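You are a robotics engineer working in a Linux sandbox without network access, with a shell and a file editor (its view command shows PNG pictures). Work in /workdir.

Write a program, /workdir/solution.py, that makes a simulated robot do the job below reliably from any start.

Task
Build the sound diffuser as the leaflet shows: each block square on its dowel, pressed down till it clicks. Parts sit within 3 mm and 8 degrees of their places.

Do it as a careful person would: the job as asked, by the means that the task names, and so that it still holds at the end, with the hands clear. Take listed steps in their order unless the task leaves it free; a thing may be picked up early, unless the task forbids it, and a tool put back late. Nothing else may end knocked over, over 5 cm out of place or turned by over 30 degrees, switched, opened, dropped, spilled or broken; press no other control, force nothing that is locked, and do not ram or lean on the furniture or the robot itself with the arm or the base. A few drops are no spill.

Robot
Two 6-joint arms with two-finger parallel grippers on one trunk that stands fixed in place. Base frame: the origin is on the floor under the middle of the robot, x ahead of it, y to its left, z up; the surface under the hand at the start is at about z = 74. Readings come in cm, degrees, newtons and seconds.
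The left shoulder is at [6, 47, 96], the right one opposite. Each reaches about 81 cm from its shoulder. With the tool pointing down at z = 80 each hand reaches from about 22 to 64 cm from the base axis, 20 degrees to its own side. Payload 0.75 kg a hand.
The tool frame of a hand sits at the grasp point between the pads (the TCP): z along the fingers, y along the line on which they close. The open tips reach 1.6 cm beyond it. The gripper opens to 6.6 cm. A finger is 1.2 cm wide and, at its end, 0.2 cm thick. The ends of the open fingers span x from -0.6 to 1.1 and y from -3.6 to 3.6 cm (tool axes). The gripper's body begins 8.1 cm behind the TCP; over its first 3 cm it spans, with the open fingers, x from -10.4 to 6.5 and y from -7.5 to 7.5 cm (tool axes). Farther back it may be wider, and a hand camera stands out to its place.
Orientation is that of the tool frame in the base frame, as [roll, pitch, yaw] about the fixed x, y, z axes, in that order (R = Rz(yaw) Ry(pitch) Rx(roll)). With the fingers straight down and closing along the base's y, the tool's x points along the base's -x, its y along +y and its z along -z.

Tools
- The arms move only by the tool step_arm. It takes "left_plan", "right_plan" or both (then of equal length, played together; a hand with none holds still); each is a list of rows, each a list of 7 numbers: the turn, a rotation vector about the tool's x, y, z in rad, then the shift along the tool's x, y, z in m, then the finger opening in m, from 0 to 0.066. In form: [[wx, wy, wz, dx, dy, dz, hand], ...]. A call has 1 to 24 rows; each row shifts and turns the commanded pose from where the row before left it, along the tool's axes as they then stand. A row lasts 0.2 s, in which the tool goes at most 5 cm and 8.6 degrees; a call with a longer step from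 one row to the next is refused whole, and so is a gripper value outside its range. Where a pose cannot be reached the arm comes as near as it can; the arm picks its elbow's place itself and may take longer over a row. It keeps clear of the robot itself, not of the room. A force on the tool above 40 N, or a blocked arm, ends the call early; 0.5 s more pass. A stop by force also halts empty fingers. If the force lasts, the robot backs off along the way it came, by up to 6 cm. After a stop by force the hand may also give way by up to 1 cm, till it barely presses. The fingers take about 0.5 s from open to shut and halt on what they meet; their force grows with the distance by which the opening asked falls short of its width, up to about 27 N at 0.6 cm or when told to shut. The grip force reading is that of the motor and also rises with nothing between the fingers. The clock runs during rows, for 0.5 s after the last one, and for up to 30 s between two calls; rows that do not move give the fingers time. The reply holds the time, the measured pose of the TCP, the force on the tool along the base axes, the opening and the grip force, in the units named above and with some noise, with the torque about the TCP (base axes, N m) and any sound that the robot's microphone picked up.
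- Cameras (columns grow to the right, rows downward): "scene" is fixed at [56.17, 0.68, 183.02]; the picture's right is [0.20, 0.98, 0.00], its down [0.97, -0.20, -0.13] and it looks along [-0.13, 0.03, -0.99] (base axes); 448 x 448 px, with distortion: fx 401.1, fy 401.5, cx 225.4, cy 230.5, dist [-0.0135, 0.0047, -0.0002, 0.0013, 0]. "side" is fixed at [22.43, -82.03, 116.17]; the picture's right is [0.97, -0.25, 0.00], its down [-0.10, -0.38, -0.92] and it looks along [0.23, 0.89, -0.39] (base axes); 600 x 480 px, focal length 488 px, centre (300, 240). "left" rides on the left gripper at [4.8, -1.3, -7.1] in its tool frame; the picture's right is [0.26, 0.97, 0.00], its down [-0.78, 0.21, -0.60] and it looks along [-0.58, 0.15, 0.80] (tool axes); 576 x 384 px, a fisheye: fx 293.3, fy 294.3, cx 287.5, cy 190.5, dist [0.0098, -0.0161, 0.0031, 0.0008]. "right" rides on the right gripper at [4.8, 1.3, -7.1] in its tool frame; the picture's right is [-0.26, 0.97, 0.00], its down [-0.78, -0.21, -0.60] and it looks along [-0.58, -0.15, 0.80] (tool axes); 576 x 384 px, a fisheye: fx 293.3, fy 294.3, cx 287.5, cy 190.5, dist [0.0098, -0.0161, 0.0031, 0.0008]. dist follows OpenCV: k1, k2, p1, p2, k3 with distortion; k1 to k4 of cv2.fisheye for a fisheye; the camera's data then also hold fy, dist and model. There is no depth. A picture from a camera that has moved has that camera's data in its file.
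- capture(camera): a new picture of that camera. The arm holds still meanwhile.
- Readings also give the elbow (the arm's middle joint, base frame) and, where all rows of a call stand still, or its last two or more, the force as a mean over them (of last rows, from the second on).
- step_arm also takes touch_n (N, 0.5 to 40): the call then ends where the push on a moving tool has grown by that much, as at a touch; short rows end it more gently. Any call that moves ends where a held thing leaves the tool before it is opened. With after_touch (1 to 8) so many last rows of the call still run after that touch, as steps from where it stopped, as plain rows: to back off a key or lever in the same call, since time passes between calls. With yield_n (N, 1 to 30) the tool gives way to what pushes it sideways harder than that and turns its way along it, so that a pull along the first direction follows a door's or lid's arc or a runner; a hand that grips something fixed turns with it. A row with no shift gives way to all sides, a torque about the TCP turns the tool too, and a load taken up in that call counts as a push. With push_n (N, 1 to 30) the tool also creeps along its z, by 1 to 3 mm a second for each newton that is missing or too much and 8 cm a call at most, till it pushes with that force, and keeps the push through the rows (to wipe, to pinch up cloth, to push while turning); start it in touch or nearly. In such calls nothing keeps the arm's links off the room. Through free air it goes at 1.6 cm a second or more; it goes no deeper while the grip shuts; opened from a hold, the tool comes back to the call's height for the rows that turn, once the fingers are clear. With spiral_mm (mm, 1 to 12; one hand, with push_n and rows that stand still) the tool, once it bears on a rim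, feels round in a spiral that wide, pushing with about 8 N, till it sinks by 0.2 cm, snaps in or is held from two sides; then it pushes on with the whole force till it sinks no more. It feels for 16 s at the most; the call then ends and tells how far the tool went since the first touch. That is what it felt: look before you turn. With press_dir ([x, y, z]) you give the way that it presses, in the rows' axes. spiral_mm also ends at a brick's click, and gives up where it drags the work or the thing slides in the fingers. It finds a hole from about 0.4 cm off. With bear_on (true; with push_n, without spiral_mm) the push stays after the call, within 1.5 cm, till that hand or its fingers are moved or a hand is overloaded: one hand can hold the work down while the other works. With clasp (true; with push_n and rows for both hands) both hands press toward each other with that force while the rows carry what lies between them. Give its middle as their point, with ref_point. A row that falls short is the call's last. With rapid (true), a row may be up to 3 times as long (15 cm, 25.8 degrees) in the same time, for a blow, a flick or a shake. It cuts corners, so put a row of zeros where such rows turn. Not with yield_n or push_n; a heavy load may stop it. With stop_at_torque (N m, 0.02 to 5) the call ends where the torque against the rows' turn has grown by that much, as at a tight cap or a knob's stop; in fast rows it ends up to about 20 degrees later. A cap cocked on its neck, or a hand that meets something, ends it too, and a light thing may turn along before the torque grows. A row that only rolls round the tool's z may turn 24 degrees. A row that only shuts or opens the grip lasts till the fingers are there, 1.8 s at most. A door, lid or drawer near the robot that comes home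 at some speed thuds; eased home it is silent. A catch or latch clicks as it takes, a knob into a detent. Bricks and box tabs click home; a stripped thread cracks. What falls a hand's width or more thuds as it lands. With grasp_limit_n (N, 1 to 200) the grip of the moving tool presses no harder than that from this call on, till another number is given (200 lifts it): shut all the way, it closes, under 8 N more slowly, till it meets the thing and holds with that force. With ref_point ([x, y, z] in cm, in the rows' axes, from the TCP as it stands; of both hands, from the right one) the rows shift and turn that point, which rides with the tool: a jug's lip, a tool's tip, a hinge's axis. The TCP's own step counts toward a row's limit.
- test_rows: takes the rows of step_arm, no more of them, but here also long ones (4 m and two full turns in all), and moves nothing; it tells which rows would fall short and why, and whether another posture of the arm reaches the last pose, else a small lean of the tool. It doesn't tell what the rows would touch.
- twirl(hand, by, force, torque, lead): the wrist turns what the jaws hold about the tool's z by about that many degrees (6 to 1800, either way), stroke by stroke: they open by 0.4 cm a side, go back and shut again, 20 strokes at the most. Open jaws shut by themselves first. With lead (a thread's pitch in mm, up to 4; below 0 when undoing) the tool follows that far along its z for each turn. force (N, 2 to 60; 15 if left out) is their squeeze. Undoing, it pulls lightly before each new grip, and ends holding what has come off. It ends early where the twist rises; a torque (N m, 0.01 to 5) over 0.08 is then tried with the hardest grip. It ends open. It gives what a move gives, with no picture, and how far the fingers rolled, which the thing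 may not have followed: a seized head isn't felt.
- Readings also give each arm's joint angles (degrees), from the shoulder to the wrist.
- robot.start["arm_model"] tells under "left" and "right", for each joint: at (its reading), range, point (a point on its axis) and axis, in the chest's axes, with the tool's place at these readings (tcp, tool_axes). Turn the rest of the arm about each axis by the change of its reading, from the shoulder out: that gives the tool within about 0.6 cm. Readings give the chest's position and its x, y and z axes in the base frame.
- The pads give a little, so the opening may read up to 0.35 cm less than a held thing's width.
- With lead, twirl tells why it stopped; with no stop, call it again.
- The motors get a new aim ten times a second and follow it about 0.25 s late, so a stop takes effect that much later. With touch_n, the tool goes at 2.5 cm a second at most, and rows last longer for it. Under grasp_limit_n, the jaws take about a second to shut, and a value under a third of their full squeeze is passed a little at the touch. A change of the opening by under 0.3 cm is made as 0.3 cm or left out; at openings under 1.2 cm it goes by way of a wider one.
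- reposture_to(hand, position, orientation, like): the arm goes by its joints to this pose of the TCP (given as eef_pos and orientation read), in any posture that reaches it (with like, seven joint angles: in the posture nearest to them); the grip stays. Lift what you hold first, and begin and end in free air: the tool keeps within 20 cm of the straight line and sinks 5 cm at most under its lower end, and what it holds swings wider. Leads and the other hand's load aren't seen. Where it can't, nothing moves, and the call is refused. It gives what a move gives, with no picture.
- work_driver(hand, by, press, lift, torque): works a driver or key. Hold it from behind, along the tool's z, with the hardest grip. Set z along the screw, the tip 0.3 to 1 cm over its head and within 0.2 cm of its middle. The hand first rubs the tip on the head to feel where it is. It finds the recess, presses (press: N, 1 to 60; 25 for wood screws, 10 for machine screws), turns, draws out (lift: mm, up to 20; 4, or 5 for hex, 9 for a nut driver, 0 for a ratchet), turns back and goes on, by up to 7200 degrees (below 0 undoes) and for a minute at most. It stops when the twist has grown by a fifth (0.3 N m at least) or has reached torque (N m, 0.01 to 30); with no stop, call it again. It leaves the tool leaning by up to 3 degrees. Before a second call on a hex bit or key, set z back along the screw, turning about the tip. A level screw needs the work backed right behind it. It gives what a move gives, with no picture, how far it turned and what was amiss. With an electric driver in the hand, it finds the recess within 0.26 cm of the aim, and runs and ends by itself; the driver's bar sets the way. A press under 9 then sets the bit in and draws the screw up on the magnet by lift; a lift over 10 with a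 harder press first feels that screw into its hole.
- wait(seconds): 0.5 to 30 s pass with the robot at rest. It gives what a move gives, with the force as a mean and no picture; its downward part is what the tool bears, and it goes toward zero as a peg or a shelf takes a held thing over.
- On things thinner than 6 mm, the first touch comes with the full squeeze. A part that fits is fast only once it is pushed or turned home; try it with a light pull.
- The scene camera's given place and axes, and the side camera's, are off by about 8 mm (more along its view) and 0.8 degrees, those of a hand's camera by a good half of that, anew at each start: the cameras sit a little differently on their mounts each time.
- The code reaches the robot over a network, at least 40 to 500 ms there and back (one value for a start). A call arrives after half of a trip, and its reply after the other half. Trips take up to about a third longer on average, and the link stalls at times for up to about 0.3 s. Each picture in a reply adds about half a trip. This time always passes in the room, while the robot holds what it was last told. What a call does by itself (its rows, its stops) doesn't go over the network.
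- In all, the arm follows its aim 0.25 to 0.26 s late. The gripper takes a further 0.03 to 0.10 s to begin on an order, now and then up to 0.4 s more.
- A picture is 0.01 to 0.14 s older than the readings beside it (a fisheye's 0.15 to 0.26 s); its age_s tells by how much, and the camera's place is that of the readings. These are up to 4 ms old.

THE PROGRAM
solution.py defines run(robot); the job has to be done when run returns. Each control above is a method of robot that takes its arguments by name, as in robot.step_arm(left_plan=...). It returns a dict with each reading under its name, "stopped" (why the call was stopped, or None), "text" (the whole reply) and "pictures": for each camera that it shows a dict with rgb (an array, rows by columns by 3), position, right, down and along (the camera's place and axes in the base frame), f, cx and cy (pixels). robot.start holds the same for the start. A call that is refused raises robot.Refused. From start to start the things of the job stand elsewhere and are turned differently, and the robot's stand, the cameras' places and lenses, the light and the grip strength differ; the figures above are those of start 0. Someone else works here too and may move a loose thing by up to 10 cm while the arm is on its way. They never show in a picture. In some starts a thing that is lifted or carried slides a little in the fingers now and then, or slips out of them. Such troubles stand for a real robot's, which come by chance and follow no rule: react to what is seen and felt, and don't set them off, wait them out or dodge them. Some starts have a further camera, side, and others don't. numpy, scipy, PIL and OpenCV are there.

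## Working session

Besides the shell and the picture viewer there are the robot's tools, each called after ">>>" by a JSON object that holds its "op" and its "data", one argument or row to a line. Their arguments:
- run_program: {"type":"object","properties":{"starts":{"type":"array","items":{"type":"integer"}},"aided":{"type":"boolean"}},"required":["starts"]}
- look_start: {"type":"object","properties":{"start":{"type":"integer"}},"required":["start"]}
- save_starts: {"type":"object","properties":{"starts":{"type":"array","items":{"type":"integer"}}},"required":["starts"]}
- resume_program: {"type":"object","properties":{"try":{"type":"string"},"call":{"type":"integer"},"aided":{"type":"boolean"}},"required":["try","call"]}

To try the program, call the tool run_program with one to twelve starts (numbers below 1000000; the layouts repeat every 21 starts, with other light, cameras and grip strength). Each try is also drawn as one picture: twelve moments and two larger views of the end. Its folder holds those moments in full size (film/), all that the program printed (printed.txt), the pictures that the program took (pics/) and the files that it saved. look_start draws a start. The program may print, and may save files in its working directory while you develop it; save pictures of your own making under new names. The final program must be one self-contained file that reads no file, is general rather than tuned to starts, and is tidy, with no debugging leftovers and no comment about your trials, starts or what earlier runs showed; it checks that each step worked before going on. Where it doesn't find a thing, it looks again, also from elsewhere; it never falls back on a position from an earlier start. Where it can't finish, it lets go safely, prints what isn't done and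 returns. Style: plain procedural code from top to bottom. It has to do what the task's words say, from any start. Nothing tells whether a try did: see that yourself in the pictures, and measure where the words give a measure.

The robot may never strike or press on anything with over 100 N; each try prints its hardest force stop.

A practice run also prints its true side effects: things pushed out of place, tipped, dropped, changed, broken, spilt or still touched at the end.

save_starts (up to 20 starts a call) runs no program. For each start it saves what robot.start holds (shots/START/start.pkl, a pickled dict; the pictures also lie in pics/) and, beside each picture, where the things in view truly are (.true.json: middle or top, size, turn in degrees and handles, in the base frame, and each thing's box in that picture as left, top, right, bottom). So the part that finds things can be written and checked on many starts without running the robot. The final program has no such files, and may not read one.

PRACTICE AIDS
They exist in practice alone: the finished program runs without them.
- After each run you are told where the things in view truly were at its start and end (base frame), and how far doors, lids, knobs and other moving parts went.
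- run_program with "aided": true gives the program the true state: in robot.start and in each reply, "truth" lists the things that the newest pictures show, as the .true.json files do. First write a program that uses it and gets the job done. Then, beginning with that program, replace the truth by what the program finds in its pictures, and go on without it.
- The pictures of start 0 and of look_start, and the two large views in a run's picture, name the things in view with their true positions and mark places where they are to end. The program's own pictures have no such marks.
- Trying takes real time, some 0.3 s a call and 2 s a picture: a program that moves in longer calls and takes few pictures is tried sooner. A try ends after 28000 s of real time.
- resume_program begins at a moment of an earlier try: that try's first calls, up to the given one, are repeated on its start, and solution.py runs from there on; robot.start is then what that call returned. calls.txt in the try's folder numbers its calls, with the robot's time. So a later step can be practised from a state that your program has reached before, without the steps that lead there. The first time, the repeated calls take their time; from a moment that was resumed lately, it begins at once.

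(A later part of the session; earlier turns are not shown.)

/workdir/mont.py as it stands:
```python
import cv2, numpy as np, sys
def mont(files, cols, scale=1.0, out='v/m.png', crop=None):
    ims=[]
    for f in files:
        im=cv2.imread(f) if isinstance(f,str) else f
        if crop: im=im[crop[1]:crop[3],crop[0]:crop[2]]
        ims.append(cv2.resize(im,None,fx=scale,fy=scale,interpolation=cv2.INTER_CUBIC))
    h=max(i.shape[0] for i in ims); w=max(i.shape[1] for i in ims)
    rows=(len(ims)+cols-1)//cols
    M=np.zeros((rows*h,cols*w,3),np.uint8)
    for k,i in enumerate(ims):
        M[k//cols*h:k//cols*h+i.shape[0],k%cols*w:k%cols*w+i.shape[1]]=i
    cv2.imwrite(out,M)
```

>>> {"op": "run_program", "data": {
  "starts": [112,113,114,115,116,117,118,119,120,100,108,109],
  "aided": true
}}

```text
start 112: the program ran to its end; ended at 1051 s after 886 calls; force stops 0; side effects: none; picture: runs/016_start112/film.png
truly, at the start (base frame, cm): diffuser board middle [49.5, 7.0, 74.6], turned -90.0 degrees; cream diffuser block middle [69.8, 37.4, 75.2], turned -168.0 degrees; cream diffuser block middle [31.9, 6.6, 75.2], turned 20.0 degrees; cream diffuser block middle [31.1, -2.5, 75.2], turned -44.0 degrees; cream diffuser block middle [42.4, -16.2, 75.2], turned 111.0 degrees; orange diffuser block middle [31.7, 26.8, 76.0], turned 111.0 degrees; orange diffuser block middle [38.7, 28.1, 76.0], turned 72.0 degrees; orange diffuser block middle [41.4, 39.5, 76.0], turned 157.0 degrees; orange diffuser block middle [43.3, -7.2, 76.0], turned -56.0 degrees; teal diffuser block middle [51.5, 29.6, 76.0], turned 1.0 degrees; teal diffuser block middle [54.7, -8.1, 76.0], turned -155.0 degrees; teal diffuser block middle [50.9, 38.7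, 76.0], turned 42.0 degrees; teal diffuser block middle [57.9, -19.0, 76.0], turned 144.0 degrees; brown diffuser block middle [60.3, 20.6, 76.0], turned -62.0 degrees; brown diffuser block middle [43.0, 20.7, 76.0], turned 3.0 degrees; brown diffuser block middle [34.1, -13.4, 76.0], turned 81.0 degrees
truly, at the end (base frame, cm): diffuser board middle [49.6, 7.5, 74.6], turned -91.0 degrees; cream diffuser block middle [42.2, 13.9, 76.5], turned 89.0 degrees; cream diffuser block middle [54.7, 9.5, 76.5], turned 180.0 degrees; cream diffuser block middle [46.2, 1.2, 76.5], turned 179.0 degrees; cream diffuser block middle [42.1, 5.5, 76.5], turned 89.0 degrees; orange diffuser block middle [46.3, 9.6, 77.7], turned 179.0 degrees; orange diffuser block middle [54.6, 1.1, 77.7], turned 178.0 degrees; orange diffuser block middle [50.6, 13.8, 77.7], turned 88.0 degrees; orange diffuser block middle [42.0, 1.3, 77.7], turned -91.0 degrees; teal diffuser block middle [42.1, 9.7, 79.0], turned 179.0 degrees; teal diffuser block middle [46.3, 5.4, 79.0], turned 178.0 degrees; teal diffuser block middle [50.4, 1.2, 79.0], turned 179.0 degrees; teal diffuser block middle [54.8, 13.7, 79.0], turned -2.0 degrees; brown diffuser block middle [50.5, 9.6, 80.2], turned 88.0 degrees; brown diffuser block middle [46.4, 13.8, 80.2], turned 89.0 degrees; brown diffuser block middle [54.7, 5.3, 80.2], turned 89.0 degrees
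home 15 setbacks None clock 1051.1 looks 199

start 113: the program ran to its end; ended at 1414 s after 845 calls; force stops 0; side effects: none; picture: runs/016_start113/film.png
truly, at the start (base frame, cm): diffuser board middle [51.2, 6.9, 74.6], turned -84.0 degrees; cream diffuser block middle [30.9, 36.5, 75.2], turned 123.0 degrees; cream diffuser block middle [32.5, 3.3, 75.2], turned 5.0 degrees; cream diffuser block middle [35.8, -17.6, 75.2], turned -101.0 degrees; cream diffuser block middle [32.3, 10.4, 75.2], turned -91.0 degrees; orange diffuser block middle [58.2, 28.6, 76.0], turned 16.0 degrees; orange diffuser block middle [48.6, 24.0, 76.5], turned -93.0 degrees; orange diffuser block middle [56.4, 37.3, 76.0], turned -177.0 degrees; orange diffuser block middle [73.8, -19.5, 76.0], turned 53.0 degrees; teal diffuser block middle [35.2, 25.0, 76.0], turned 16.0 degrees; teal diffuser block middle [35.4, -9.5, 76.0], turned 126.0 degrees; teal diffuser block middle [47.6, 32.6, 76.0], turned -34.0 degrees; teal diffuser block middle [48.1, -19.7, 76.0], turned -60.0 degrees; brown diffuser block middle [45.1, 40.5, 76.0], turned -36.0 degrees; brown diffuser block middle [66.4, 43.6, 76.0], turned -141.0 degrees; brown diffuser block middle [50.5, -9.9, 76.0], turned 17.0 degrees
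truly, at the end (base frame, cm): diffuser board middle [50.9, 6.9, 74.6], turned -84.0 degrees; cream diffuser block middle [43.7, 4.0, 76.5], turned -174.0 degrees; cream diffuser block middle [55.8, 9.5, 76.5], turned 6.0 degrees; cream diffuser block middle [42.8, 12.4, 76.5], turned -84.0 degrees; cream diffuser block middle [48.3, 0.3, 76.5], turned -84.0 degrees; orange diffuser block middle [47.4, 8.6, 77.7], turned 95.0 degrees; orange diffuser block middle [56.6, 1.1, 77.7], turned -85.0 degrees; orange diffuser block middle [44.1, -0.1, 77.7], turned -175.0 degrees; orange diffuser block middle [51.2, 13.2, 77.7], turned 95.0 degrees; teal diffuser block middle [55.4, 13.7, 79.0], turned -175.0 degrees; teal diffuser block middle [52.4, 0.7, 79.0], turned -175.0 degrees; teal diffuser block middle [47.8, 4.5, 79.0], turned -84.0 degrees; teal diffuser block middle [43.2, 8.2, 79.0], turned -174.0 degrees; brown diffuser block middle [51.6, 9.1, 80.2], turned -175.0 degrees; brown diffuser block middle [56.2, 5.3, 80.2], turned -175.0 degrees; brown diffuser block middle [47.0, 12.8, 80.2], turned -175.0 degrees
home 15 setbacks None clock 1413.4 looks 184

start 114: the program ran to its end; ended at 1014 s after 804 calls; force stops 0; side effects: none; picture: runs/016_start114/film.png
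truly, at the start (base frame, cm): diffuser board middle [49.5, -3.0, 74.6], turned -90.0 degrees; cream diffuser block middle [42.1, 24.2, 75.2], turned -11.0 degrees; cream diffuser block middle [60.9, -29.4, 75.2], turned -50.0 degrees; cream diffuser block middle [30.6, -25.5, 75.2], turned -103.0 degrees; cream diffuser block middle [70.3, -28.4, 75.2], turned -26.0 degrees; orange diffuser block middle [49.3, 27.9, 76.0], turned -27.0 degrees; orange diffuser block middle [46.6, 12.3, 76.0], turned 138.0 degrees; orange diffuser block middle [31.9, -5.1, 76.0], turned -11.0 degrees; orange diffuser block middle [51.5, -19.8, 76.0], turned -147.0 degrees; teal diffuser block middle [39.4, 34.8, 76.0], turned 50.0 degrees; teal diffuser block middle [31.2, -17.2, 76.0], turned -19.0 degrees; teal diffuser block middle [35.9, 15.0, 76.0], turned -172.0 degrees; teal diffuser block middle [32.8, -34.8, 76.0], turned 117.0 degrees; brown diffuser block middle [58.6, 18.4, 76.0], turned -104.0 degrees; brown diffuser block middle [60.0, 34.9, 76.0], turned -142.0 degrees; brown diffuser block middle [41.4, -19.5, 76.0], turned -93.0 degrees
truly, at the end (base frame, cm): diffuser board middle [49.4, -2.5, 74.6], turned -90.0 degrees; cream diffuser block middle [42.0, 3.9, 76.5], turned -90.0 degrees; cream diffuser block middle [54.5, -0.4, 76.5], turned -90.0 degrees; cream diffuser block middle [41.9, -4.5, 76.5], turned 180.0 degrees; cream diffuser block middle [46.1, -8.7, 76.5], turned 90.0 degrees; orange diffuser block middle [54.5, -8.8, 77.7], turned 179.0 degrees; orange diffuser block middle [41.9, -8.7, 77.7], turned -180.0 degrees; orange diffuser block middle [50.4, 3.8, 77.7], turned 179.0 degrees; orange diffuser block middle [46.1, -0.3, 77.7],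 turned -180.0 degrees; teal diffuser block middle [54.6, 3.8, 79.0], turned -179.0 degrees; teal diffuser block middle [50.3, -8.8, 79.0], turned -90.0 degrees; teal diffuser block middle [41.9, -0.3, 79.0], turned 179.0 degrees; teal diffuser block middle [46.1, -4.5, 79.0], turned -90.0 degrees; brown diffuser block middle [46.2, 3.9, 80.2], turned 90.0 degrees; brown diffuser block middle [50.3, -0.4, 80.2], turned 90.0 degrees; brown diffuser block middle [54.5, -4.6, 80.2], turned -90.0 degrees
home 15 setbacks None clock 1014.0 looks 179

start 115: the program ran to its end; ended at 1037 s after 825 calls; force stops 0; side effects: none; picture: runs/016_start115/film.png
truly, at the start (base frame, cm): diffuser board middle [46.5, 13.2, 74.6], turned -3.0 degrees; cream diffuser block middle [49.4, 36.0, 75.2], turned -40.0 degrees; cream diffuser block middle [31.8, 17.3, 75.2], turned 86.0 degrees; cream diffuser block middle [59.8, -9.4, 75.2], turned 165.0 degrees; cream diffuser block middle [31.1, 0.2, 75.2], turned -128.0 degrees; orange diffuser block middle [31.8, 9.6, 76.0], turned -178.0 degrees; orange diffuser block middle [36.5, 48.9, 76.0], turned 146.0 degrees; orange diffuser block middle [60.8, 13.9, 76.0], turned 70.0 degrees; orange diffuser block middle [45.8, -1.9, 76.0], turned 168.0 degrees; teal diffuser block middle [59.0, 33.8, 76.0], turned -34.0 degrees; teal diffuser block middle [33.3, -13.8, 76.0], turned -107.0 degrees; teal diffuser block middle [46.7, 45.2, 76.0], turned 86.0 degrees; teal diffuser block middle [56.4, -18.8, 76.0], turned -77.0 degrees; brown diffuser block middle [39.1, 30.8, 76.0], turned 161.0 degrees; brown diffuser block middle [57.4, 46.3, 76.0], turned 151.0 degrees; brown diffuser block middle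 [48.8, -9.4, 76.0], turned -162.0 degrees
truly, at the end (base frame, cm): diffuser board middle [46.9, 12.8, 74.6], turned -3.0 degrees; cream diffuser block middle [40.2, 5.7, 76.5], turned -93.0 degrees; cream diffuser block middle [48.6, 5.2, 76.5], turned 87.0 degrees; cream diffuser block middle [45.0, 18.0, 76.5], turned 87.0 degrees; cream diffuser block middle [53.0, 9.2, 76.5], turned 177.0 degrees; orange diffuser block middle [44.6, 9.7, 77.7], turned 177.0 degrees; orange diffuser block middle [53.4, 17.6, 77.7], turned 88.0 degrees; orange diffuser block middle [40.6, 14.1, 77.7], turned 176.0 degrees; orange diffuser block middle [52.8, 5.0, 77.7], turned 87.0 degrees; teal diffuser block middle [40.8, 18.3, 79.0], turned 87.0 degrees; teal diffuser block middle [48.8, 9.4, 79.0], turned -93.0 degrees; teal diffuser block middle [53.2, 13.4, 79.0], turned 177.0 degrees; teal diffuser block middle [44.4, 5.5, 79.0], turned -94.0 degrees; brown diffuser block middle [40.4, 9.9, 80.2], turned 176.0 degrees; brown diffuser block middle [49.2, 17.8, 80.2], turned 87.0 degrees; brown diffuser block middle [44.8, 13.9, 80.2], turned 87.0 degrees
home 15 setbacks None clock 1036.8 looks 190

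start 116: the program ran to its end; ended at 1091 s after 922 calls; force stops 0; side effects: none; picture: runs/016_start116/film.png
truly, at the start (base frame, cm): diffuser board middle [49.5, 7.0, 74.6], turned -90.0 degrees; cream diffuser block middle [32.5, 20.6, 75.2], turned -119.0 degrees; cream diffuser block middle [37.9, -11.8, 75.2], turned 96.0 degrees; cream diffuser block middle [50.8, -19.5, 75.2], turned 69.0 degrees; cream diffuser block middle [33.1, 2.4, 75.2], turned 64.0 degrees; orange diffuser block middle [32.7, 30.9, 76.0], turned -41.0 degrees; orange diffuser block middle [62.2, 35.2, 76.0], turned -12.0 degrees; orange diffuser block middle [31.8, 10.6, 76.0], turned -156.0 degrees; orange diffuser block middle [46.2, -11.8, 76.0], turned -74.0 degrees; teal diffuser block middle [49.8, 23.9, 76.0], turned -145.0 degrees; teal diffuser block middle [43.3, -25.6, 76.0], turned 86.0 degrees; teal diffuser block middle [59.5, 23.9, 76.0], turned -66.0 degrees; teal diffuser block middle [54.3, -7.7, 76.0], turned -174.0 degrees; brown diffuser block middle [40.5, 23.7, 76.0], turned 86.0 degrees; brown diffuser block middle [44.5, 35.9, 76.0], turned 92.0 degrees; brown diffuser block middle [68.0, -19.9, 76.0], turned 22.0 degrees
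truly, at the end (base frame, cm): diffuser board middle [49.1, 7.9, 74.6], turned -89.0 degrees; cream diffuser block middle [54.1, 10.1, 76.5], turned 91.0 degrees; cream diffuser block middle [41.6, 5.7, 76.5], turned 91.0 degrees; cream diffuser block middle [41.5, 14.1, 76.5], turned 1.0 degrees; cream diffuser block middle [45.8, 1.6, 76.5], turned 90.0 degrees; orange diffuser block middle [41.6, 1.5, 77.7], turned -179.0 degrees; orange diffuser block middle [49.9, 14.3, 77.7], turned 91.0 degrees; orange diffuser block middle [45.7, 10.0, 77.7], turned -178.0 degrees; orange diffuser block middle [54.2, 1.7, 77.7], turned 176.0 degrees; teal diffuser block middle [45.8, 5.8, 79.0], turned -179.0 degrees; teal diffuser block middle [50.0, 1.7, 79.0], turned -179.0 degrees; teal diffuser block middle [41.5, 9.9, 79.0], turned -179.0 degrees; teal diffuser block middle [54.1, 14.3, 79.0], turned 0.0 degrees; brown diffuser block middle [49.9, 10.1, 80.2], turned 91.0 degrees; brown diffuser block middle [54.2, 5.9, 80.2], turned 91.0 degrees; brown diffuser block middle [45.7, 14.2, 80.2], turned 91.0 degrees
home 15 setbacks 1 clock 1090.5 looks 204

start 117: the program ran to its end; ended at 1158 s after 949 calls; force stops 0; side effects: none; picture: runs/016_start117/film.png
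truly, at the start (base frame, cm): diffuser board middle [49.5, -3.0, 74.6], turned -90.0 degrees; cream diffuser block middle [41.6, 28.3, 75.2], turned -25.0 degrees; cream diffuser block middle [47.7, -30.9, 75.2], turned -88.0 degrees; cream diffuser block middle [33.8, -28.9, 75.2], turned -125.0 degrees; cream diffuser block middle [34.9, -4.3, 75.2], turned 2.0 degrees; orange diffuser block middle [31.5, 25.5, 76.0], turned 176.0 degrees; orange diffuser block middle [54.6, 13.8, 76.0], turned 127.0 degrees; orange diffuser block middle [31.8, 15.3, 76.0], turned -139.0 degrees; orange diffuser block middle [42.4, -21.9, 76.0], turned -151.0 degrees; teal diffuser block middle [44.3, 37.2, 76.0], turned 163.0 degrees; teal diffuser block middle [31.2, -10.4, 76.0], turned -3.0 degrees; teal diffuser block middle [45.7, 18.8, 76.0], turned -72.0 degrees; teal diffuser block middle [52.8, -17.5, 76.0], turned -16.0 degrees; brown diffuser block middle [68.1, 25.4, 76.0], turned -4.0 degrees; brown diffuser block middle [33.4, 4.8, 76.0], turned -52.0 degrees; brown diffuser block middle [63.8, -34.8, 76.0], turned 115.0 degrees
truly, at the end (base frame, cm): diffuser board middle [49.7, -3.5, 74.6], turned -90.0 degrees; cream diffuser block middle [42.2, 2.8, 76.5], turned -180.0 degrees; cream diffuser block middle [42.2, -5.6, 76.5], turned 89.0 degrees; cream diffuser block middle [54.8, -1.4, 76.5], turned 90.0 degrees; cream diffuser block middle [46.4, -9.8, 76.5], turned 90.0 degrees; orange diffuser block middle [46.4, -1.4, 77.7], turned 179.0 degrees; orange diffuser block middle [42.2, -9.8, 77.7], turned -91.0 degrees; orange diffuser block middle [54.8, -9.8, 77.7], turned -91.0 degrees; orange diffuser block middle [50.6, 2.8, 77.7], turned -89.0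 degrees; teal diffuser block middle [46.4, -5.6, 79.0], turned 180.0 degrees; teal diffuser block middle [42.2, -1.4, 79.0], turned -180.0 degrees; teal diffuser block middle [54.8, 2.8, 79.0], turned 92.0 degrees; teal diffuser block middle [50.6, -9.8, 79.0], turned -89.0 degrees; brown diffuser block middle [46.4, 2.8, 80.2], turned 90.0 degrees; brown diffuser block middle [50.6, -1.4, 80.2], turned 90.0 degrees; brown diffuser block middle [54.8, -5.6, 80.2], turned -90.0 degrees
home 15 setbacks None clock 1158.3 looks 217

start 118: the program ran to its end; ended at 1061 s after 848 calls; force stops 0; side effects: none; picture: runs/016_start118/film.png
truly, at the start (base frame, cm): diffuser board middle [49.5, -3.0, 74.6], turned -90.0 degrees; cream diffuser block middle [33.8, 3.2, 75.2], turned -59.0 degrees; cream diffuser block middle [34.9, -4.5, 75.2], turned -80.0 degrees; cream diffuser block middle [36.5, -29.6, 75.2], turned -51.0 degrees; cream diffuser block middle [31.1, -12.2, 75.2], turned 155.0 degrees; orange diffuser block middle [42.0, 36.7, 76.0], turned 61.0 degrees; orange diffuser block middle [33.1, 10.9, 76.0], turned 138.0 degrees; orange diffuser block middle [52.4, 11.6, 76.0], turned -57.0 degrees; orange diffuser block middle [42.2, -17.9, 76.0], turned 71.0 degrees; teal diffuser block middle [33.0, 22.6, 76.0], turned -79.0 degrees; teal diffuser block middle [32.8, -21.3, 76.0], turned -157.0 degrees; teal diffuser block middle [52.5, 23.3, 76.0], turned 80.0 degrees; teal diffuser block middle [50.9, -19.8, 76.0], turned 106.0 degrees; brown diffuser block middle [41.6, 18.3, 76.0], turned -72.0 degrees; brown diffuser block middle [61.6, 26.4, 76.0], turned 91.0 degrees; brown diffuser block middle [48.8, -34.5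, 76.0], turned 107.0 degrees
truly, at the end (base frame, cm): diffuser board middle [49.3, -3.3, 74.6], turned -89.0 degrees; cream diffuser block middle [41.7, 2.8, 76.5], turned -179.0 degrees; cream diffuser block middle [54.4, -1.1, 76.5], turned -89.0 degrees; cream diffuser block middle [41.9, -5.6, 76.5], turned -179.0 degrees; cream diffuser block middle [46.2, -9.7, 76.5], turned 1.0 degrees; orange diffuser block middle [50.1, 3.0, 77.7], turned -179.0 degrees; orange diffuser block middle [46.0, -1.3, 77.7], turned -179.0 degrees; orange diffuser block middle [42.0, -9.8, 77.7], turned -89.0 degrees; orange diffuser block middle [54.6, -9.5, 77.7], turned -179.0 degrees; teal diffuser block middle [41.8, -1.4, 79.0], turned 92.0 degrees; teal diffuser block middle [46.1, -5.5, 79.0], turned 91.0 degrees; teal diffuser block middle [54.3, 3.1, 79.0], turned 91.0 degrees; teal diffuser block middle [50.4, -9.6, 79.0], turned -178.0 degrees; brown diffuser block middle [45.9, 2.9, 80.2], turned -178.0 degrees; brown diffuser block middle [50.2, -1.2, 80.2], turned 91.0 degrees; brown diffuser block middle [54.5, -5.3, 80.2], turned -88.0 degrees
home 15 setbacks None clock 1060.3 looks 185

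start 119: the program ran to its end; ended at 1132 s after 831 calls; force stops 0; side effects: none; picture: runs/016_start119/film.png
truly, at the start (base frame, cm): diffuser board middle [46.1, -3.6, 74.6], turned -99.0 degrees; cream diffuser block middle [39.5, 13.6, 75.2], turned 91.0 degrees; cream diffuser block middle [37.2, -25.9, 75.2], turned -85.0 degrees; cream diffuser block middle [36.5, -19.0, 75.2], turned 91.0 degrees; cream diffuser block middle [71.6, -29.9, 75.2], turned -47.0 degrees; orange diffuser block middle [53.0, 20.4, 76.0], turned 177.0 degrees; orange diffuser block middle [56.5, 27.6, 76.0], turned -7.0 degrees; orange diffuser block middle [30.7, 27.7, 76.0], turned 113.0 degrees; orange diffuser block middle [30.0, -14.1, 76.0], turned -106.0 degrees; teal diffuser block middle [39.8, 22.9, 76.0], turned 3.0 degrees; teal diffuser block middle [51.2, -20.8, 76.0], turned 179.0 degrees; teal diffuser block middle [60.5, 18.2, 76.0], turned 78.0 degrees; teal diffuser block middle [29.5, -35.6, 76.0], turned 99.0 degrees; brown diffuser block middle [72.9, 29.4, 76.0], turned 98.0 degrees; brown diffuser block middle [39.6, 33.6, 76.0], turned -157.0 degrees; brown diffuser block middle [46.2, -32.1, 76.0], turned 83.0 degrees
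truly, at the end (base frame, cm): diffuser board middle [46.3, -4.4, 74.6], turned -99.0 degrees; cream diffuser block middle [39.9, 3.0, 76.5], turned -9.0 degrees; cream diffuser block middle [38.6, -5.3, 76.5], turned -9.0 degrees; cream diffuser block middle [51.7, -3.1, 76.5], turned 82.0 degrees; cream diffuser block middle [42.0, -10.1, 76.5], turned -10.0 degrees; orange diffuser block middle [43.4, -1.8, 77.7], turned 170.0 degrees; orange diffuser block middle [50.3, -11.4, 77.7], turned -100.0 degrees; orange diffuser block middle [37.9, -9.4, 77.7], turned 172.0 degrees; orange diffuser block middle [48.2, 1.7, 77.7], turned -99.0 degrees; teal diffuser block middle [39.2, -1.1, 79.0], turned -9.0 degrees; teal diffuser block middle [52.3, 1.0, 79.0], turned -99.0 degrees; teal diffuser block middle [46.2, -10.7, 79.0], turned 170.0 degrees; teal diffuser block middle [42.7, -5.9, 79.0], turned -98.0 degrees; brown diffuser block middle [44.0, 2.4, 80.2], turned 81.0 degrees; brown diffuser block middle [47.5, -2.4, 80.2], turned 80.0 degrees; brown diffuser block middle [51.0, -7.3, 80.2], turned 81.0 degrees
home 15 setbacks 1 clock 1131.4 looks 187

start 120: the program ran to its end; ended at 1179 s after 789 calls; force stops 0; side effects: none; picture: runs/016_start120/film.png
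truly, at the start (base frame, cm): diffuser board middle [46.9, 6.3, 74.6], turned -79.0 degrees; cream diffuser block middle [36.1, 40.2, 75.2], turned -102.0 degrees; cream diffuser block middle [46.0, -25.1, 75.2], turned -32.0 degrees; cream diffuser block middle [34.2, -15.7, 75.2], turned -177.0 degrees; cream diffuser block middle [35.7, -24.3, 75.2], turned -179.0 degrees; orange diffuser block middle [49.9, 25.5, 76.0], turned 19.0 degrees; orange diffuser block middle [32.4, 24.2, 76.0], turned 69.0 degrees; orange diffuser block middle [40.3, 24.3, 76.0], turned -56.0 degrees; orange diffuser block middle [42.3, -16.2, 76.0], turned -21.0 degrees; teal diffuser block middle [44.6, 34.6, 76.0], turned -99.0 degrees; teal diffuser block middle [55.6, -24.8, 76.0], turned 122.0 degrees; teal diffuser block middle [67.1, 36.6, 76.0], turned 25.0 degrees; teal diffuser block middle [55.0, -10.1, 76.0], turned -20.0 degrees; brown diffuser block middle [56.8, 24.1, 79.0], turned -101.0 degrees; brown diffuser block middle [58.8, 31.6, 79.0], turned -91.0 degrees; brown diffuser block middle [67.7, -18.8, 76.0], turned 139.0 degrees
truly, at the end (base frame, cm): diffuser board middle [46.5, 6.6, 74.6], turned -79.0 degrees; cream diffuser block middle [51.1, 9.6, 76.5], turned -79.0 degrees; cream diffuser block middle [37.9, 11.3, 76.5], turned 101.0 degrees; cream diffuser block middle [44.5, -0.3, 76.5], turned 11.0 degrees; cream diffuser block middle [39.5, 3.0, 76.5], turned 101.0 degrees; orange diffuser block middle [46.1, 12.9, 77.7], turned 101.0 degrees; orange diffuser block middle [52.7, 1.4, 77.7], turned 101.0 degrees; orange diffuser block middle [42.8, 8.0, 77.7], turned 101.0 degrees; orange diffuser block middle [40.3, -1.1, 77.7], turned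 -79.0 degrees; teal diffuser block middle [43.6, 3.9, 79.0], turned 101.0 degrees; teal diffuser block middle [48.6, 0.6, 79.0], turned -169.0 degrees; teal diffuser block middle [38.7, 7.2, 79.0], turned -168.0 degrees; teal diffuser block middle [50.3, 13.7, 79.0], turned -169.0 degrees; brown diffuser block middle [47.0, 8.8, 80.2], turned 11.0 degrees; brown diffuser block middle [51.9, 5.5, 80.2], turned -78.0 degrees; brown diffuser block middle [42.0, 12.1, 80.2], turned 101.0 degrees
home 15 setbacks None clock 1178.6 looks 173

start 100: the program ran to its end; ended at 929 s after 788 calls; force stops 0; side effects: none; picture: runs/016_start100/film.png
truly, at the start (base frame, cm): diffuser board middle [44.5, 2.0, 74.6], turned -90.0 degrees; cream diffuser block middle [31.9, 18.9, 75.2], turned 77.0 degrees; cream diffuser block middle [28.1, 2.5, 75.2], turned -83.0 degrees; cream diffuser block middle [39.8, -28.0, 75.2], turned -148.0 degrees; cream diffuser block middle [37.0, -12.6, 75.2], turned 176.0 degrees; orange diffuser block middle [54.8, 18.7, 76.0], turned -135.0 degrees; orange diffuser block middle [28.7, 31.5, 76.0], turned 83.0 degrees; orange diffuser block middle [40.3, 34.2, 76.0], turned -70.0 degrees; orange diffuser block middle [39.9, -20.0, 76.0], turned 169.0 degrees; teal diffuser block middle [52.2, -12.0, 76.0], turned 156.0 degrees; teal diffuser block middle [28.8, -30.4, 76.0], turned 75.0 degrees; teal diffuser block middle [63.2, 30.2, 76.0], turned 162.0 degrees; teal diffuser block middle [30.3, -18.1, 76.0], turned -95.0 degrees; brown diffuser block middle [42.9, 24.9, 76.0], turned -169.0 degrees; brown diffuser block middle [50.8, 35.2, 76.0], turned 58.0 degrees; brown diffuser block middle [53.8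, -23.1, 76.0], turned -170.0 degrees
truly, at the end (base frame, cm): diffuser board middle [44.9, 1.3, 74.6], turned -89.0 degrees; cream diffuser block middle [37.4, 7.5, 76.5], turned -179.0 degrees; cream diffuser block middle [50.0, 3.5, 76.5], turned 91.0 degrees; cream diffuser block middle [37.4, -0.9, 76.5], turned 91.0 degrees; cream diffuser block middle [41.7, -5.0, 76.5], turned -89.0 degrees; orange diffuser block middle [41.6, 3.4, 77.7], turned 90.0 degrees; orange diffuser block middle [50.1, -4.9, 77.7], turned 91.0 degrees; orange diffuser block middle [45.8, 7.6, 77.7], turned 91.0 degrees; orange diffuser block middle [37.5, -5.1, 77.7], turned -90.0 degrees; teal diffuser block middle [37.4, 3.3, 79.0], turned -180.0 degrees; teal diffuser block middle [41.6, -0.8, 79.0], turned -89.0 degrees; teal diffuser block middle [50.0, 7.7, 79.0], turned -180.0 degrees; teal diffuser block middle [45.9, -5.0, 79.0], turned -91.0 degrees; brown diffuser block middle [50.0, -0.7, 80.2], turned 91.0 degrees; brown diffuser block middle [45.8, 3.4, 80.2], turned 92.0 degrees; brown diffuser block middle [41.6, 7.6, 80.2], turned -179.0 degrees
home 15 setbacks None clock 928.7 looks 171

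start 108: the program ran to its end; ended at 1121 s after 914 calls; force stops 0; side effects: none; picture: runs/016_start108/film.png
truly, at the start (base frame, cm): diffuser board middle [40.4, -2.8, 74.6], turned 100.0 degrees; cream diffuser block middle [33.5, 16.1, 75.2], turned 12.0 degrees; cream diffuser block middle [59.1, 2.7, 75.2], turned 149.0 degrees; cream diffuser block middle [67.4, -30.8, 75.2], turned 98.0 degrees; cream diffuser block middle [59.1, -25.6, 75.2], turned -171.0 degrees; orange diffuser block middle [40.9, 30.3, 76.0], turned -31.0 degrees; orange diffuser block middle [40.8, 13.1, 76.0], turned 122.0 degrees; orange diffuser block middle [59.9, 14.0, 76.0], turned -57.0 degrees; orange diffuser block middle [45.6, -27.8, 76.0], turned 165.0 degrees; teal diffuser block middle [53.7, 35.0, 76.0], turned -4.0 degrees; teal diffuser block middle [59.2, -8.5, 76.0], turned 178.0 degrees; teal diffuser block middle [52.7, 18.1, 76.0], turned -151.0 degrees; teal diffuser block middle [58.9, -16.9, 76.0], turned 158.0 degrees; brown diffuser block middle [70.3, 27.2, 76.0], turned 69.0 degrees; brown diffuser block middle [43.1, 22.0, 76.0], turned 12.0 degrees; brown diffuser block middle [40.1, -21.4, 76.0], turned 156.0 degrees
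truly, at the end (base frame, cm): diffuser board middle [40.5, -2.4, 74.6], turned 99.0 degrees; cream diffuser block middle [47.6, 0.9, 76.5], turned 100.0 degrees; cream diffuser block middle [35.8, -5.2, 76.5], turned 99.0 degrees; cream diffuser block middle [42.8, 4.4, 76.5], turned 99.0 degrees; cream diffuser block middle [48.9, -7.4, 76.5], turned -171.0 degrees; orange diffuser block middle [46.9, 5.1, 77.7], turned 100.0 degrees; orange diffuser block middle [34.5, 3.0, 77.7], turned 99.0 degrees; orange diffuser block middle [40.6, -8.7, 77.7], turned -82.0 degrees; orange diffuser block middle [44.1, -3.9, 77.7], turned -171.0 degrees; teal diffuser block middle [38.6, 3.7, 79.0], turned -171.0 degrees; teal diffuser block middle [36.5, -9.4, 79.0], turned -171.0 degrees; teal diffuser block middle [43.4, 0.2, 79.0], turned 99.0 degrees; teal diffuser block middle [48.3, -3.2, 79.0], turned -81.0 degrees; brown diffuser block middle [35.1, -1.1, 80.2], turned 100.0 degrees; brown diffuser block middle [40.0, -4.6, 80.2], turned -171.0 degrees; brown diffuser block middle [44.8, -8.0, 80.2], turned -80.0 degrees
home 15 setbacks 1 clock 1120.5 looks 209

start 109: the program ran to its end; ended at 1241 s after 974 calls; force stops 0; side effects: none; picture: runs/016_start109/film.png
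truly, at the start (base frame, cm): diffuser board middle [49.5, 7.0, 74.6], turned -90.0 degrees; cream diffuser block middle [48.7, 33.1, 75.2], turned 120.0 degrees; cream diffuser block middle [57.0, -10.9, 75.2], turned -152.0 degrees; cream diffuser block middle [32.5, 6.8, 75.2], turned 57.0 degrees; cream diffuser block middle [43.8, -8.6, 75.2], turned -127.0 degrees; orange diffuser block middle [39.7, 30.9, 76.0], turned 151.0 degrees; orange diffuser block middle [32.0, 14.7, 76.0], turned -124.0 degrees; orange diffuser block middle [31.5, 39.4, 76.0], turned 30.0 degrees; orange diffuser block middle [32.4, -4.9, 76.0], turned -18.0 degrees; teal diffuser block middle [48.0, 21.7, 77.7], turned -95.0 degrees; teal diffuser block middle [47.0, -19.9, 76.0], turned -150.0 degrees; teal diffuser block middle [39.5, 22.8, 76.0], turned 155.0 degrees; teal diffuser block middle [35.0, -14.7, 76.0], turned 19.0 degrees; brown diffuser block middle [58.5, 28.1, 76.0], turned 156.0 degrees; brown diffuser block middle [60.5, 40.3, 76.0], turned -124.0 degrees; brown diffuser block middle [58.5, -18.3, 76.0], turned 2.0 degrees
truly, at the end (base frame, cm): diffuser board middle [49.5, 7.3, 74.6], turned -90.0 degrees; cream diffuser block middle [54.6, 9.4, 76.5], turned 90.0 degrees; cream diffuser block middle [42.0, 13.6, 76.5], turned 0.0 degrees; cream diffuser block middle [46.2, 1.0, 76.5], turned -90.0 degrees; cream diffuser block middle [42.0, 5.2, 76.5], turned -90.0 degrees; orange diffuser block middle [46.2, 9.4, 77.7], turned 180.0 degrees; orange diffuser block middle [42.0, 1.0, 77.7], turned 90.0 degrees; orange diffuser block middle [54.6, 1.0, 77.7], turned -179.0 degrees; orange diffuser block middle [50.4, 13.6, 77.7], turned 90.0 degrees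; teal diffuser block middle [50.4, 1.0, 79.0], turned 1.0 degrees; teal diffuser block middle [46.2, 5.2, 79.0], turned -179.0 degrees; teal diffuser block middle [42.0, 9.4, 79.0], turned 180.0 degrees; teal diffuser block middle [54.6, 13.6, 79.0], turned 0.0 degrees; brown diffuser block middle [50.4, 9.4, 80.2], turned 90.0 degrees; brown diffuser block middle [54.6, 5.2, 80.2], turned 90.0 degrees; brown diffuser block middle [46.2, 13.6, 80.2], turned 90.0 degrees
home 15 setbacks None clock 1240.4 looks 213
```

```bash
cd /workdir && cp -r src src_v3 && python3 ev.py runs/016_* ; grep -h "level" runs/016_*/out.txt | awk '{print $2, $(NF-1), $NF}' | sort | uniq -c | sort -k2,2n -k3,3 -k4,4n; grep -c coax runs/016_*/out.txt | tr '\n' ' '; python3 ev.py runs/013_* | cut -c1-200
```

```text
016_start100 | home 15 setbacks None clock 928.7 looks 171 | true 15 worst [1.2 0.5 2. ] board moved [ 4.  -7.2  1. ] | slips 0 hauls 0 seeks 0 noclick 2
016_start108 | home 15 setbacks 1 clock 1120.5 looks 209 | true 15 worst [1.2 0.5 1. ] board moved [ 1.   3.8 -1. ] | slips 0 hauls 1 seeks 0 noclick 0
       {'the board has moved': 1}
016_start109 | home 15 setbacks None clock 1240.4 looks 213 | true 15 worst [0.  0.5 1. ] board moved [0. 3. 0.] | slips 0 hauls 0 seeks 3 noclick 2
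016_start112 | home 15 setbacks None clock 1051.1 looks 199 | true 15 worst [0.7 0.5 1. ] board moved [ 1.   5.2 -1. ] | slips 0 hauls 0 seeks 0 noclick 1
016_start113 | home 15 setbacks None clock 1413.4 looks 184 | true 15 worst [0.9 0.5 1. ] board moved [-3.  0.  0.] | slips 0 hauls 1 seeks 0 noclick 0
016_start114 | home 15 setbacks None clock 1014.0 looks 179 | true 15 worst [1.4 0.5 1. ] board moved [-1.  5.  0.] | slips 0 hauls 0 seeks 0 noclick 0
016_start115 | home 15 setbacks None clock 1036.8 looks 190 | true 15 worst [1.1 0.5 1. ] board moved [ 4. -4.  0.] | slips 0 hauls 1 seeks 0 noclick 0
016_start116 | home 15 setbacks 1 clock 1090.5 looks 204 | true 15 worst [1.4 0.5 5. ] board moved [-4.   8.8  1. ] | slips 0 hauls 0 seeks 0 noclick 1
       {'the cream block is not as it was': 1}
016_start117 | home 15 setbacks None clock 1158.3 looks 217 | true 15 worst [0.  0.5 2. ] board moved [ 2. -5.  0.] | slips 0 hauls 0 seeks 2 noclick 1
016_start118 | home 15 setbacks None clock 1060.3 looks 185 | true 15 worst [1.1 0.5 1. ] board moved [-2.  -3.2  1. ] | slips 0 hauls 0 seeks 0 noclick 1
016_start119 | home 15 setbacks 1 clock 1131.4 looks 187 | true 15 worst [0.7 0.5 1. ] board moved [ 2. -8.  0.] | slips 0 hauls 2 seeks 0 noclick 0
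       {'the cream block is not as it was': 1}
016_start120 | home 15 setbacks None clock 1178.6 looks 173 | true 15 worst [1.1 0.5 1. ] board moved [-4.  3.  0.] | slips 0 hauls 1 seeks 0 noclick 1
     38 1.3 False 0
      5 1.3 False 1
    142 1.3 True 0
      3 1.3 True 1
      3 2.5 False 0
      2 2.5 False 1
      2 2.5 False 2
    132 2.5 True 0
      1 2.5 True 1
      2 2.5 True 3
      4 5.0 False 0
      1 5.0 False 1
      1 5.0 False 2
      1 5.0 False 3
     94 5.0 True 0
      3 5.0 True 1
      1 5.0 True 4
      1 7.5 False 0
     56 7.5 True 0
      1 7.5 True 1
     24 10.0 True 0
runs/016_start100/out.txt:5 runs/016_start108/out.txt:3 runs/016_start109/out.txt:2 runs/016_start112/out.txt:7 runs/016_start113/out.txt:7 runs/016_start114/out.txt:7 runs/016_start115/out.txt:4 runs/016_start116/out.txt:4 runs/016_start117/out.txt:5 runs/016_start118/out.txt:9 runs/016_start119/out.txt:3 runs/016_start120/out.txt:2 013_start100 | home 14 setbacks 20 clock 979.8 looks 226 | true 14 worst [0.7 0.5 1. ] board moved [ 4.  -3.2  1. ] | slips 0 hauls 0 seeks 1 noclick 1
       {'the block does not go onto its dowel': 2, 'the board has moved': 1, 'no brown block can be taken': 17}
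013_start101 | home 15 setbacks 2 clock 1196.9 looks 192 | true 15 worst [1.  0.5 2. ] board moved [-5.   5.8  1. ] | slips 1 hauls 1 seeks 2 noclick 2
       {'the block does not go onto its dowel': 1, 'the right arm was stopped': 1}
013_start102 | home 15 setbacks 2 clock 1170.3 looks 214 | true 15 worst [0.9 0.5 1. ] board moved [ 3.  -1.2  1. ] | slips 0 hauls 0 seeks 0 noclick 2
       {'the block does not go onto its dowel': 2}
013_start103 | home 15 setbacks 1 clock 1044.2 looks 216 | true 15 worst [1.2 0.5 1. ] board moved [ 0.  -0.4 -3. ] | slips 1 hauls 1 seeks 4 noclick 1
       {'the left arm was stopped': 1}
013_start104 | home 15 setbacks 3 clock 1094.8 looks 223 | true 15 worst [0.9 0.5 1. ] board moved [ -1.  -23.6  -2. ] | slips 0 hauls 2 seeks 1 noclick 0
       {'the block does not go onto its dowel': 2, 'the board has moved': 1}
013_start105 | home 15 setbacks 5 clock 1328.2 looks 256 | true 15 worst [0.6 0.5 1. ] board moved [-6.  0.  0.] | slips 2 hauls 1 seeks 1 noclick 0
       {'the block does not go onto its dowel': 3, 'the right arm was stopped': 2}
013_start106 | home 15 setbacks 2 clock 1261.1 looks 221 | true 15 worst [1.1 0.5 1. ] board moved [ -1. -11.   0.] | slips 1 hauls 0 seeks 1 noclick 1
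       {'the block does not go onto its dowel': 1, 'the left arm was stopped': 1}
013_start107 | home 15 setbacks 2 clock 1179.5 looks 212 | true 15 worst [1.6 0.5 1. ] board moved [ 1.   6.4 -2. ] | slips 0 hauls 0 seeks 0 noclick 0
       {'the block does not go onto its dowel': 2}
013_start108 | home 15 setbacks 9 clock 1084.0 looks 222 | true 15 worst [1.5 0.5 1. ] board moved [ 6.   7.8 -1. ] | slips 2 hauls 1 seeks 2 noclick 1
       {'the fingers met something': 6, 'the board has moved': 1, 'the right arm was stopped': 2}
013_start109 | home 6 setbacks 39 clock 1188.2 looks 224 | true 6 worst [0.  0.5 0. ] board moved [2. 1. 0.] | slips 0 hauls 0 seeks 24 noclick 0
       {'the orange block is not as it was': 39}
```

```bash
cd /workdir && grep -n -B12 -A3 "SETBACK" runs/016_start108/out.txt | grep -v "  held " | cut -c1-220 | head -40; echo; for f in runs/016_*; do grep -n -H "level .* False [2-9]" $f/out.txt | cut -c1-150; done
```

```text
213-        try teal [(0.88, 149, ([54.71, 35.14, 76.  ]))]
214-      [49] left known 15 right 7 vague [] wrong [] sup 219/227
215-    hold change [-0.1  0.2  0.8 -0.3 -0.3 -0. ] True ((82.0, 81.0), 2431.0, 0.0) width 3.89
217-      [50] left known 15 right 10 vague [] wrong [] sup 260/277
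218-    hold change [-0.  -0.  -0.   0.  -0.1  0. ] True ((82.0, 81.0), 2431.0, 0.0) width 3.89
219-    line up 2.5 [1.16 1.6  0.  ] read [ 0.35  0.35 31.15] seen [ 0.14  0.22 30.79] turn [-0.2  0.2  0.2] [-1.5  3.6  0.8]
220-    level 2.5 foot [ 0.95  0.17 18.64] [-2.3  3.4  2.1] True 0
222-      WRONG [('cream', (2, 3), ([42.78,  3.89, 76.45]), ([29.,  3.]), 0.0, 841.0), ('cream', (3, 0), ([48.99, -7.94, 76.45]), ([20., 16.]), 108.0, 73.0), ('cream', (3, 2), ([47.67,  0.4 , 76.45]), ([43., 21.]), 64.0,
223-      [51] left known 10 right 7 vague [] wrong [] sup 209/237
224-    hold change [ 0.6 -0.1 -0.4  0.3  0.9 -0. ] True ((55.0, 53.0), 2135.0, 1.0) width 3.89
225:SETBACK the board has moved 260.5
226-      [52] scene known 15 right 11 vague [] wrong [14] sup 184/204
227-    station 69 [35. 31. 76.] cost 5.9 seat [inf inf inf inf]
228-      travel left [36.14 33.05 78.62] k 2 len 53 risk 0.0 fault 0.00 goal [ 10.08  23.59 120.82  34.4   50.91  48.03]

runs/016_start109/out.txt:379:    level 5.0 foot [-1.77 -1.34 55.59] [ 0.   0.5 -1.2] False 2
runs/016_start109/out.txt:388:    level 5.0 foot [-0.15 -0.16 51.23] [-5.5  5.7 -0.2] False 3
runs/016_start109/out.txt:715:    level 2.5 foot [ 1.14 -2.94 26.83] [ 1.4 -1.   7.4] False 2
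runs/016_start116/out.txt:497:    level 2.5 foot [ 4.67 -2.94 35.13] [-2.9  1.9 -0.7] False 2
```

```bash
cd /workdir && sed -n 200,240p runs/016_start108/out.txt | cut -c1-420; sed -n 360,395p runs/016_start109/out.txt | grep -v "  held " | cut -c1-200;  sed -n 470,505p runs/016_start116/out.txt | grep -v "  held " | cut -c1-200; python3 -c "
from dev import *
F='runs/016_start108'
ims=[cv2.imread(F+'/k%03d.jpg'%n) for n in (50,51)]
cv2.imwrite('v/a.png',np.hstack(ims))"
```

```text
      [46] left known 16 right 11 vague [] wrong [] sup 528/566
  FETCH (3, 3) orange [41.61 30.37 76.  ] [ 0.86 -0.52 -0.  ] cost 3.8 left grip [-0.58  0.    2.11] [ 0.91  0.   -0.42] [-0.42  0.   -0.91] clock 234.8
      travel left [43.41 29.28 81.2 ] k 2 len 31 risk 0.1 fault 0.00 goal [25.47 41.21 79.92  0.34 86.18 -3.92]
      WRONG [('teal', None, ([54.71, 34.93, 76.  ]), ([17., 14.]), 6.0, 36.0)]
      [47] left known 15 right 3 vague [] wrong [] sup 143/144
    hover miss [-0.9  0.1 -0.1 -0.   1.  -0.2] moved [ 0.4 -0.7  0.   0.  -0.  -0.1] True
    grip miss [-1.2  0.5 -0.6  0.1  0.3  0.1] [-5.4  3.2  0.3]
        held 0.0 3 83.0 83.0 2472.0 0.0
      [48] left known 14 right 2 vague [] wrong [] sup 45/45
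    hold change [ 0.5  0.2 -0.2  0.  -0.  -0.3] True ((83.0, 83.0), 2472.0, 0.0) width 3.89
    station 0 [46.93  4.53 77.7 ] cost 3.7 seat [ inf  inf 3.66  inf]
      travel left [46.35  4.42 83.9 ] k 2 len 49 risk 0.5 fault 0.00 goal [ 63.02  50.03  77.08 -76.1   64.62 120.84]
        held 0.0 3 82.0 81.0 2431.0 0.0
        try teal [(0.88, 149, ([54.71, 35.14, 76.  ]))]
      [49] left known 15 right 7 vague [] wrong [] sup 219/227
    hold change [-0.1  0.2  0.8 -0.3 -0.3 -0. ] True ((82.0, 81.0), 2431.0, 0.0) width 3.89
        held 0.0 3 82.0 81.0 2431.0 0.0
      [50] left known 15 right 10 vague [] wrong [] sup 260/277
    hold change [-0.  -0.  -0.   0.  -0.1  0. ] True ((82.0, 81.0), 2431.0, 0.0) width 3.89
    line up 2.5 [1.16 1.6  0.  ] read [ 0.35  0.35 31.15] seen [ 0.14  0.22 30.79] turn [-0.2  0.2  0.2] [-1.5  3.6  0.8]
    level 2.5 foot [ 0.95  0.17 18.64] [-2.3  3.4  2.1] True 0
        held 0.0 3 55.0 53.0 2135.0 1.0
      WRONG [('cream', (2, 3), ([42.78,  3.89, 76.45]), ([29.,  3.]), 0.0, 841.0), ('cream', (3, 0), ([48.99, -7.94, 76.45]), ([20., 16.]), 108.0, 73.0), ('cream', (3, 2), ([47.67,  0.4 , 76.45]), ([43., 21.]), 64.0, 544.0)]
      [51] left known 10 right 7 vague [] wrong [] sup 209/237
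    hold change [ 0.6 -0.1 -0.4  0.3  0.9 -0. ] True ((55.0, 53.0), 2135.0, 1.0) width 3.89
SETBACK the board has moved 260.5
      [52] scene known 15 right 11 vague [] wrong [14] sup 184/204
    station 69 [35. 31. 76.] cost 5.9 seat [inf inf inf inf]
      travel left [36.14 33.05 78.62] k 2 len 53 risk 0.0 fault 0.00 goal [ 10.08  23.59 120.82  34.4   50.91  48.03]
        held 0.0 3 83.0 83.0 2476.0 0.0
      [53] left known 15 right 1 vague [] wrong [] sup 45/46
    hold change [-0.3 -0.1 -0.5 -0.1 -0.4  0.1] True ((83.0, 83.0), 2476.0, 0.0) width 3.89
    set down miss [ 0.8  2.7 -1.8  0.5 -0.2 -0. ] [-5.9  1.2  9.5]
      [54] left known 16 right 2 vague [] wrong [] sup 124/125
      WRONG [('cream', (2, 3), ([35.06, -1.58, 76.45]), ([11.,  1.]), 46.0, 0.0), ('cream', (3, 2), ([38.58,  3.29, 76.45]), ([12.,  1.]), 48.0, 0.0), ('cream', (0, 1), ([44.69, -8.6 , 76.45]), ([12.,  1.]), 48.0, 0.0)]
      [55] scene known 16 right 16 vague [] wrong [] sup 257/270
  FETCH (3, 3) orange [35.01 30.73 76.  ] [ 0.48  0.88 -0.  ] cost 1.9 left grip [-0.32  0.    2.26] [ 0.71  0.   -0.71] [-0.71  0.   -0.71] clock 275.3
      travel left [36.08 32.72 81.2 ] k 2 len 3 risk 0.6 fault 0.00 goal [  1.75  28.63 115.54  46.44  70.13  34.74]
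      [56] left known 16 right 3 vague [] wrong [] sup 160/162
    hover miss [ 0.1  0.6 -0.3  0.4 -0.2  0.2] moved [-0.5  0.1  0.   0.   0.   0.1] True
    grip miss [ 0.6  1.4 -0.2  0.1 -0.   0.2] [-3.3  0.2  1.7]
    line up 5.0 [-1.4   0.01 -0.  ] read [ 3.02 -2.97 59.36] seen [ 2.67 -3.27 59.27] turn [0.8 0.5 0.2] [ 7.3 -9.6 -1.4]
      [98] left known 14 right 7 vague [] wrong [] sup 259/270
    hold change [-0.   0.   0.  -0.   0.1  0. ] True ((108.0, 98.0), 3347.0, 15.0) width 3.9
    line up 5.0 [-1.4   0.01 -0.  ] read [ 0.8   0.16 58.12] seen [ 0.38  0.1  57.74] turn [-0.1 -0.   0.1] [ 1.  -0.8 -0.9]
    level 5.0 foot [ 1.11 -0.85 50.25] [-4.   6.5 -0.6] False 0
      [99] left known 14 right 7 vague [] wrong [] sup 260/272
    hold change [ 0.  -0.  -0.   0.  -0.   0.1] True ((108.0, 96.0), 3346.0, 16.0) width 3.9
    line up 5.0 [-1.4   0.01 -0.  ] read [-0.13  0.98 56.37] seen [-0.08  1.21 56.86] turn [-0.2  0.1  0.2] [ 2.  -3.1  1.1]
    level 5.0 foot [ 0.14 -2.05 59.53] [-7.4  7.8 -1.1] False 1
      [100] left known 14 right 7 vague [] wrong [] sup 271/277
    hold change [ 0.   0.   0.   0.  -0.  -0.1] True ((108.0, 104.0), 3346.0, 14.0) width 3.9
    line up 5.0 [-2.7   0.02 -0.  ] read [ 1.31 -2.3  66.66] seen [ 0.87 -2.58 66.24] turn [ 0.5  0.3 -0.2] [-7.1  9.  -0.8]
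      [101] left known 14 right 7 vague [] wrong [] sup 258/264
    hold change [-0.  -0.   0.  -0.  -0.   0.1] True ((108.0, 95.0), 3348.0, 11.0) width 3.9
    line up 5.0 [-2.7   0.02 -0.  ] read [ 0.12 -0.86 57.44] seen [-0.42 -0.9  56.18] turn [0.1 0.1 0.2] [-3.2  3.   0. ]
    level 5.0 foot [-1.77 -1.34 55.59] [ 0.   0.5 -1.2] False 2
      [102] left known 14 right 7 vague [] wrong [] sup 256/270
    hold change [ 0.  -0.  -0.  -0.   0.   0.1] True ((108.0, 95.0), 3345.0, 16.0) width 3.9
    line up 5.0 [-0.1  -0.01 -0.  ] read [-0.68  1.48 57.12] seen [-1.25  1.47 56.52] turn [-0.2 -0.2  0.2] [-4.6  7.  -0.8]
      [103] left known 14 right 7 vague [] wrong [] sup 245/262
    hold change [ 0.   0.   0.   0.  -0.  -0.1] True ((108.0, 94.0), 3349.0, 10.0) width 3.9
    line up 5.0 [-0.1  -0.01 -0.  ] read [-0.06 -1.01 56.88] seen [-0.3  -1.08 57.11] turn [0.2 0.1 0.2] [-3.2  3.9 -0.3]
    level 5.0 foot [-0.15 -0.16 51.23] [-5.5  5.7 -0.2] False 3
      [104] left known 14 right 7 vague [] wrong [] sup 256/264
    hold change [-0.  -0.   0.   0.   0.1  0.2] True ((107.0, 90.0), 3344.0, 14.0) width 3.9
      [121] left known 15 right 8 vague [] wrong [] sup 288/306
    hold change [ 0.2 -0.2 -0.1  0.2  0.2  0.3] True ((94.0, 82.0), 2930.0, 7.0) width 3.91
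    line up 2.5 [0.69 1.4  0.  ] read [ 2.   -1.39 45.6 ] seen [ 1.74 -1.66 46.06] turn [ 0.6  0.1 -0. ] [-7.3  4.9 -1. ]
      [122] left known 15 right 8 vague [] wrong [] sup 276/299
    hold change [-0.3  0.1  0.2 -0.2 -0.3 -0.7] True ((70.0, 70.0), 2748.0, 9.0) width 3.91
    line up 2.5 [0.69 1.4  0.  ] read [-2.01  2.02 24.23] seen [-1.74  2.27 24.1 ] turn [-0.6 -0.2 -0.7] [-0.7  1.3 -0.3]
    level 2.5 foot [ 1.25  1.94 25.74] [-7.9  5.4  0.2] False 0
      [123] left known 15 right 8 vague [] wrong [] sup 272/290
    hold change [ 0.1 -0.  -0.1  0.   0.1  0.1] True ((74.0, 71.0), 2822.0, 6.0) width 3.91
    line up 2.5 [0.69 1.41 0.  ] read [-1.39  1.19 30.49] seen [-1.34  1.08 31.37] turn [-0.2 -0.3  0.2] [-6.4  3.8 -0.8]
      [124] left known 15 right 8 vague [] wrong [] sup 278/295
    hold change [ 0.  -0.  -0.   0.   0.   0.1] True ((76.0, 72.0), 2878.0, 8.0) width 3.91
    line up 2.5 [0.69 1.41 0.  ] read [-0.3   0.69 34.2 ] seen [-0.34  0.82 34.19] turn [0.  0.1 0.1] [-7.9  4.4 -1.6]
    level 2.5 foot [ 1.66  1.14 35.77] [-8.5  5.2 -0.8] False 1
      [125] left known 15 right 8 vague [] wrong [] sup 291/310
    hold change [ 0.1 -0.1 -0.1 -0.1  0.2  0.3] True ((93.0, 81.0), 2945.0, 5.0) width 3.91
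    line up 5.0 [1.4  0.01 0.  ] read [ 1.96  0.28 54.23] seen [ 1.37  0.21 54.61] turn [ 0.1 -0.   0.4] [ 0.1 -0.3 -2.2]
    level 5.0 foot [ 0.91  0.13 42.26] [-8.7  5.9  0.2] True 0
      [126] left known 15 right 8 vague [] wrong [] sup 280/292
    hold change [-0.2  0.1  0.1  0.1 -0.2 -0.2] True ((76.0, 73.0), 2878.0, 10.0) width 3.91
    line up 2.5 [-0.61  1.39  0.  ] read [ 0.94  0.44 32.7 ] seen [ 1.23  0.42 32.04] turn [-0.1  0.1  0. ] [ 6.  -4.  -2.7]
    level 2.5 foot [ 4.67 -2.94 35.13] [-2.9  1.9 -0.7] False 2
      [127] left known 15 right 8 vague [] wrong [] sup 296/314
    hold change [ 0.1  0.1 -0.  -0.2  0.2  0.5] True ((92.0, 84.0), 2932.0, 4.0) width 3.91
    line up 5.0 [1.4  0.02 0.  ] read [ 5.67 -3.34 48.6 ] seen [ 5.15 -3.11 50.76] turn [-0.1  0.4  0.4] [-8.6  5.6 -0.8]
```

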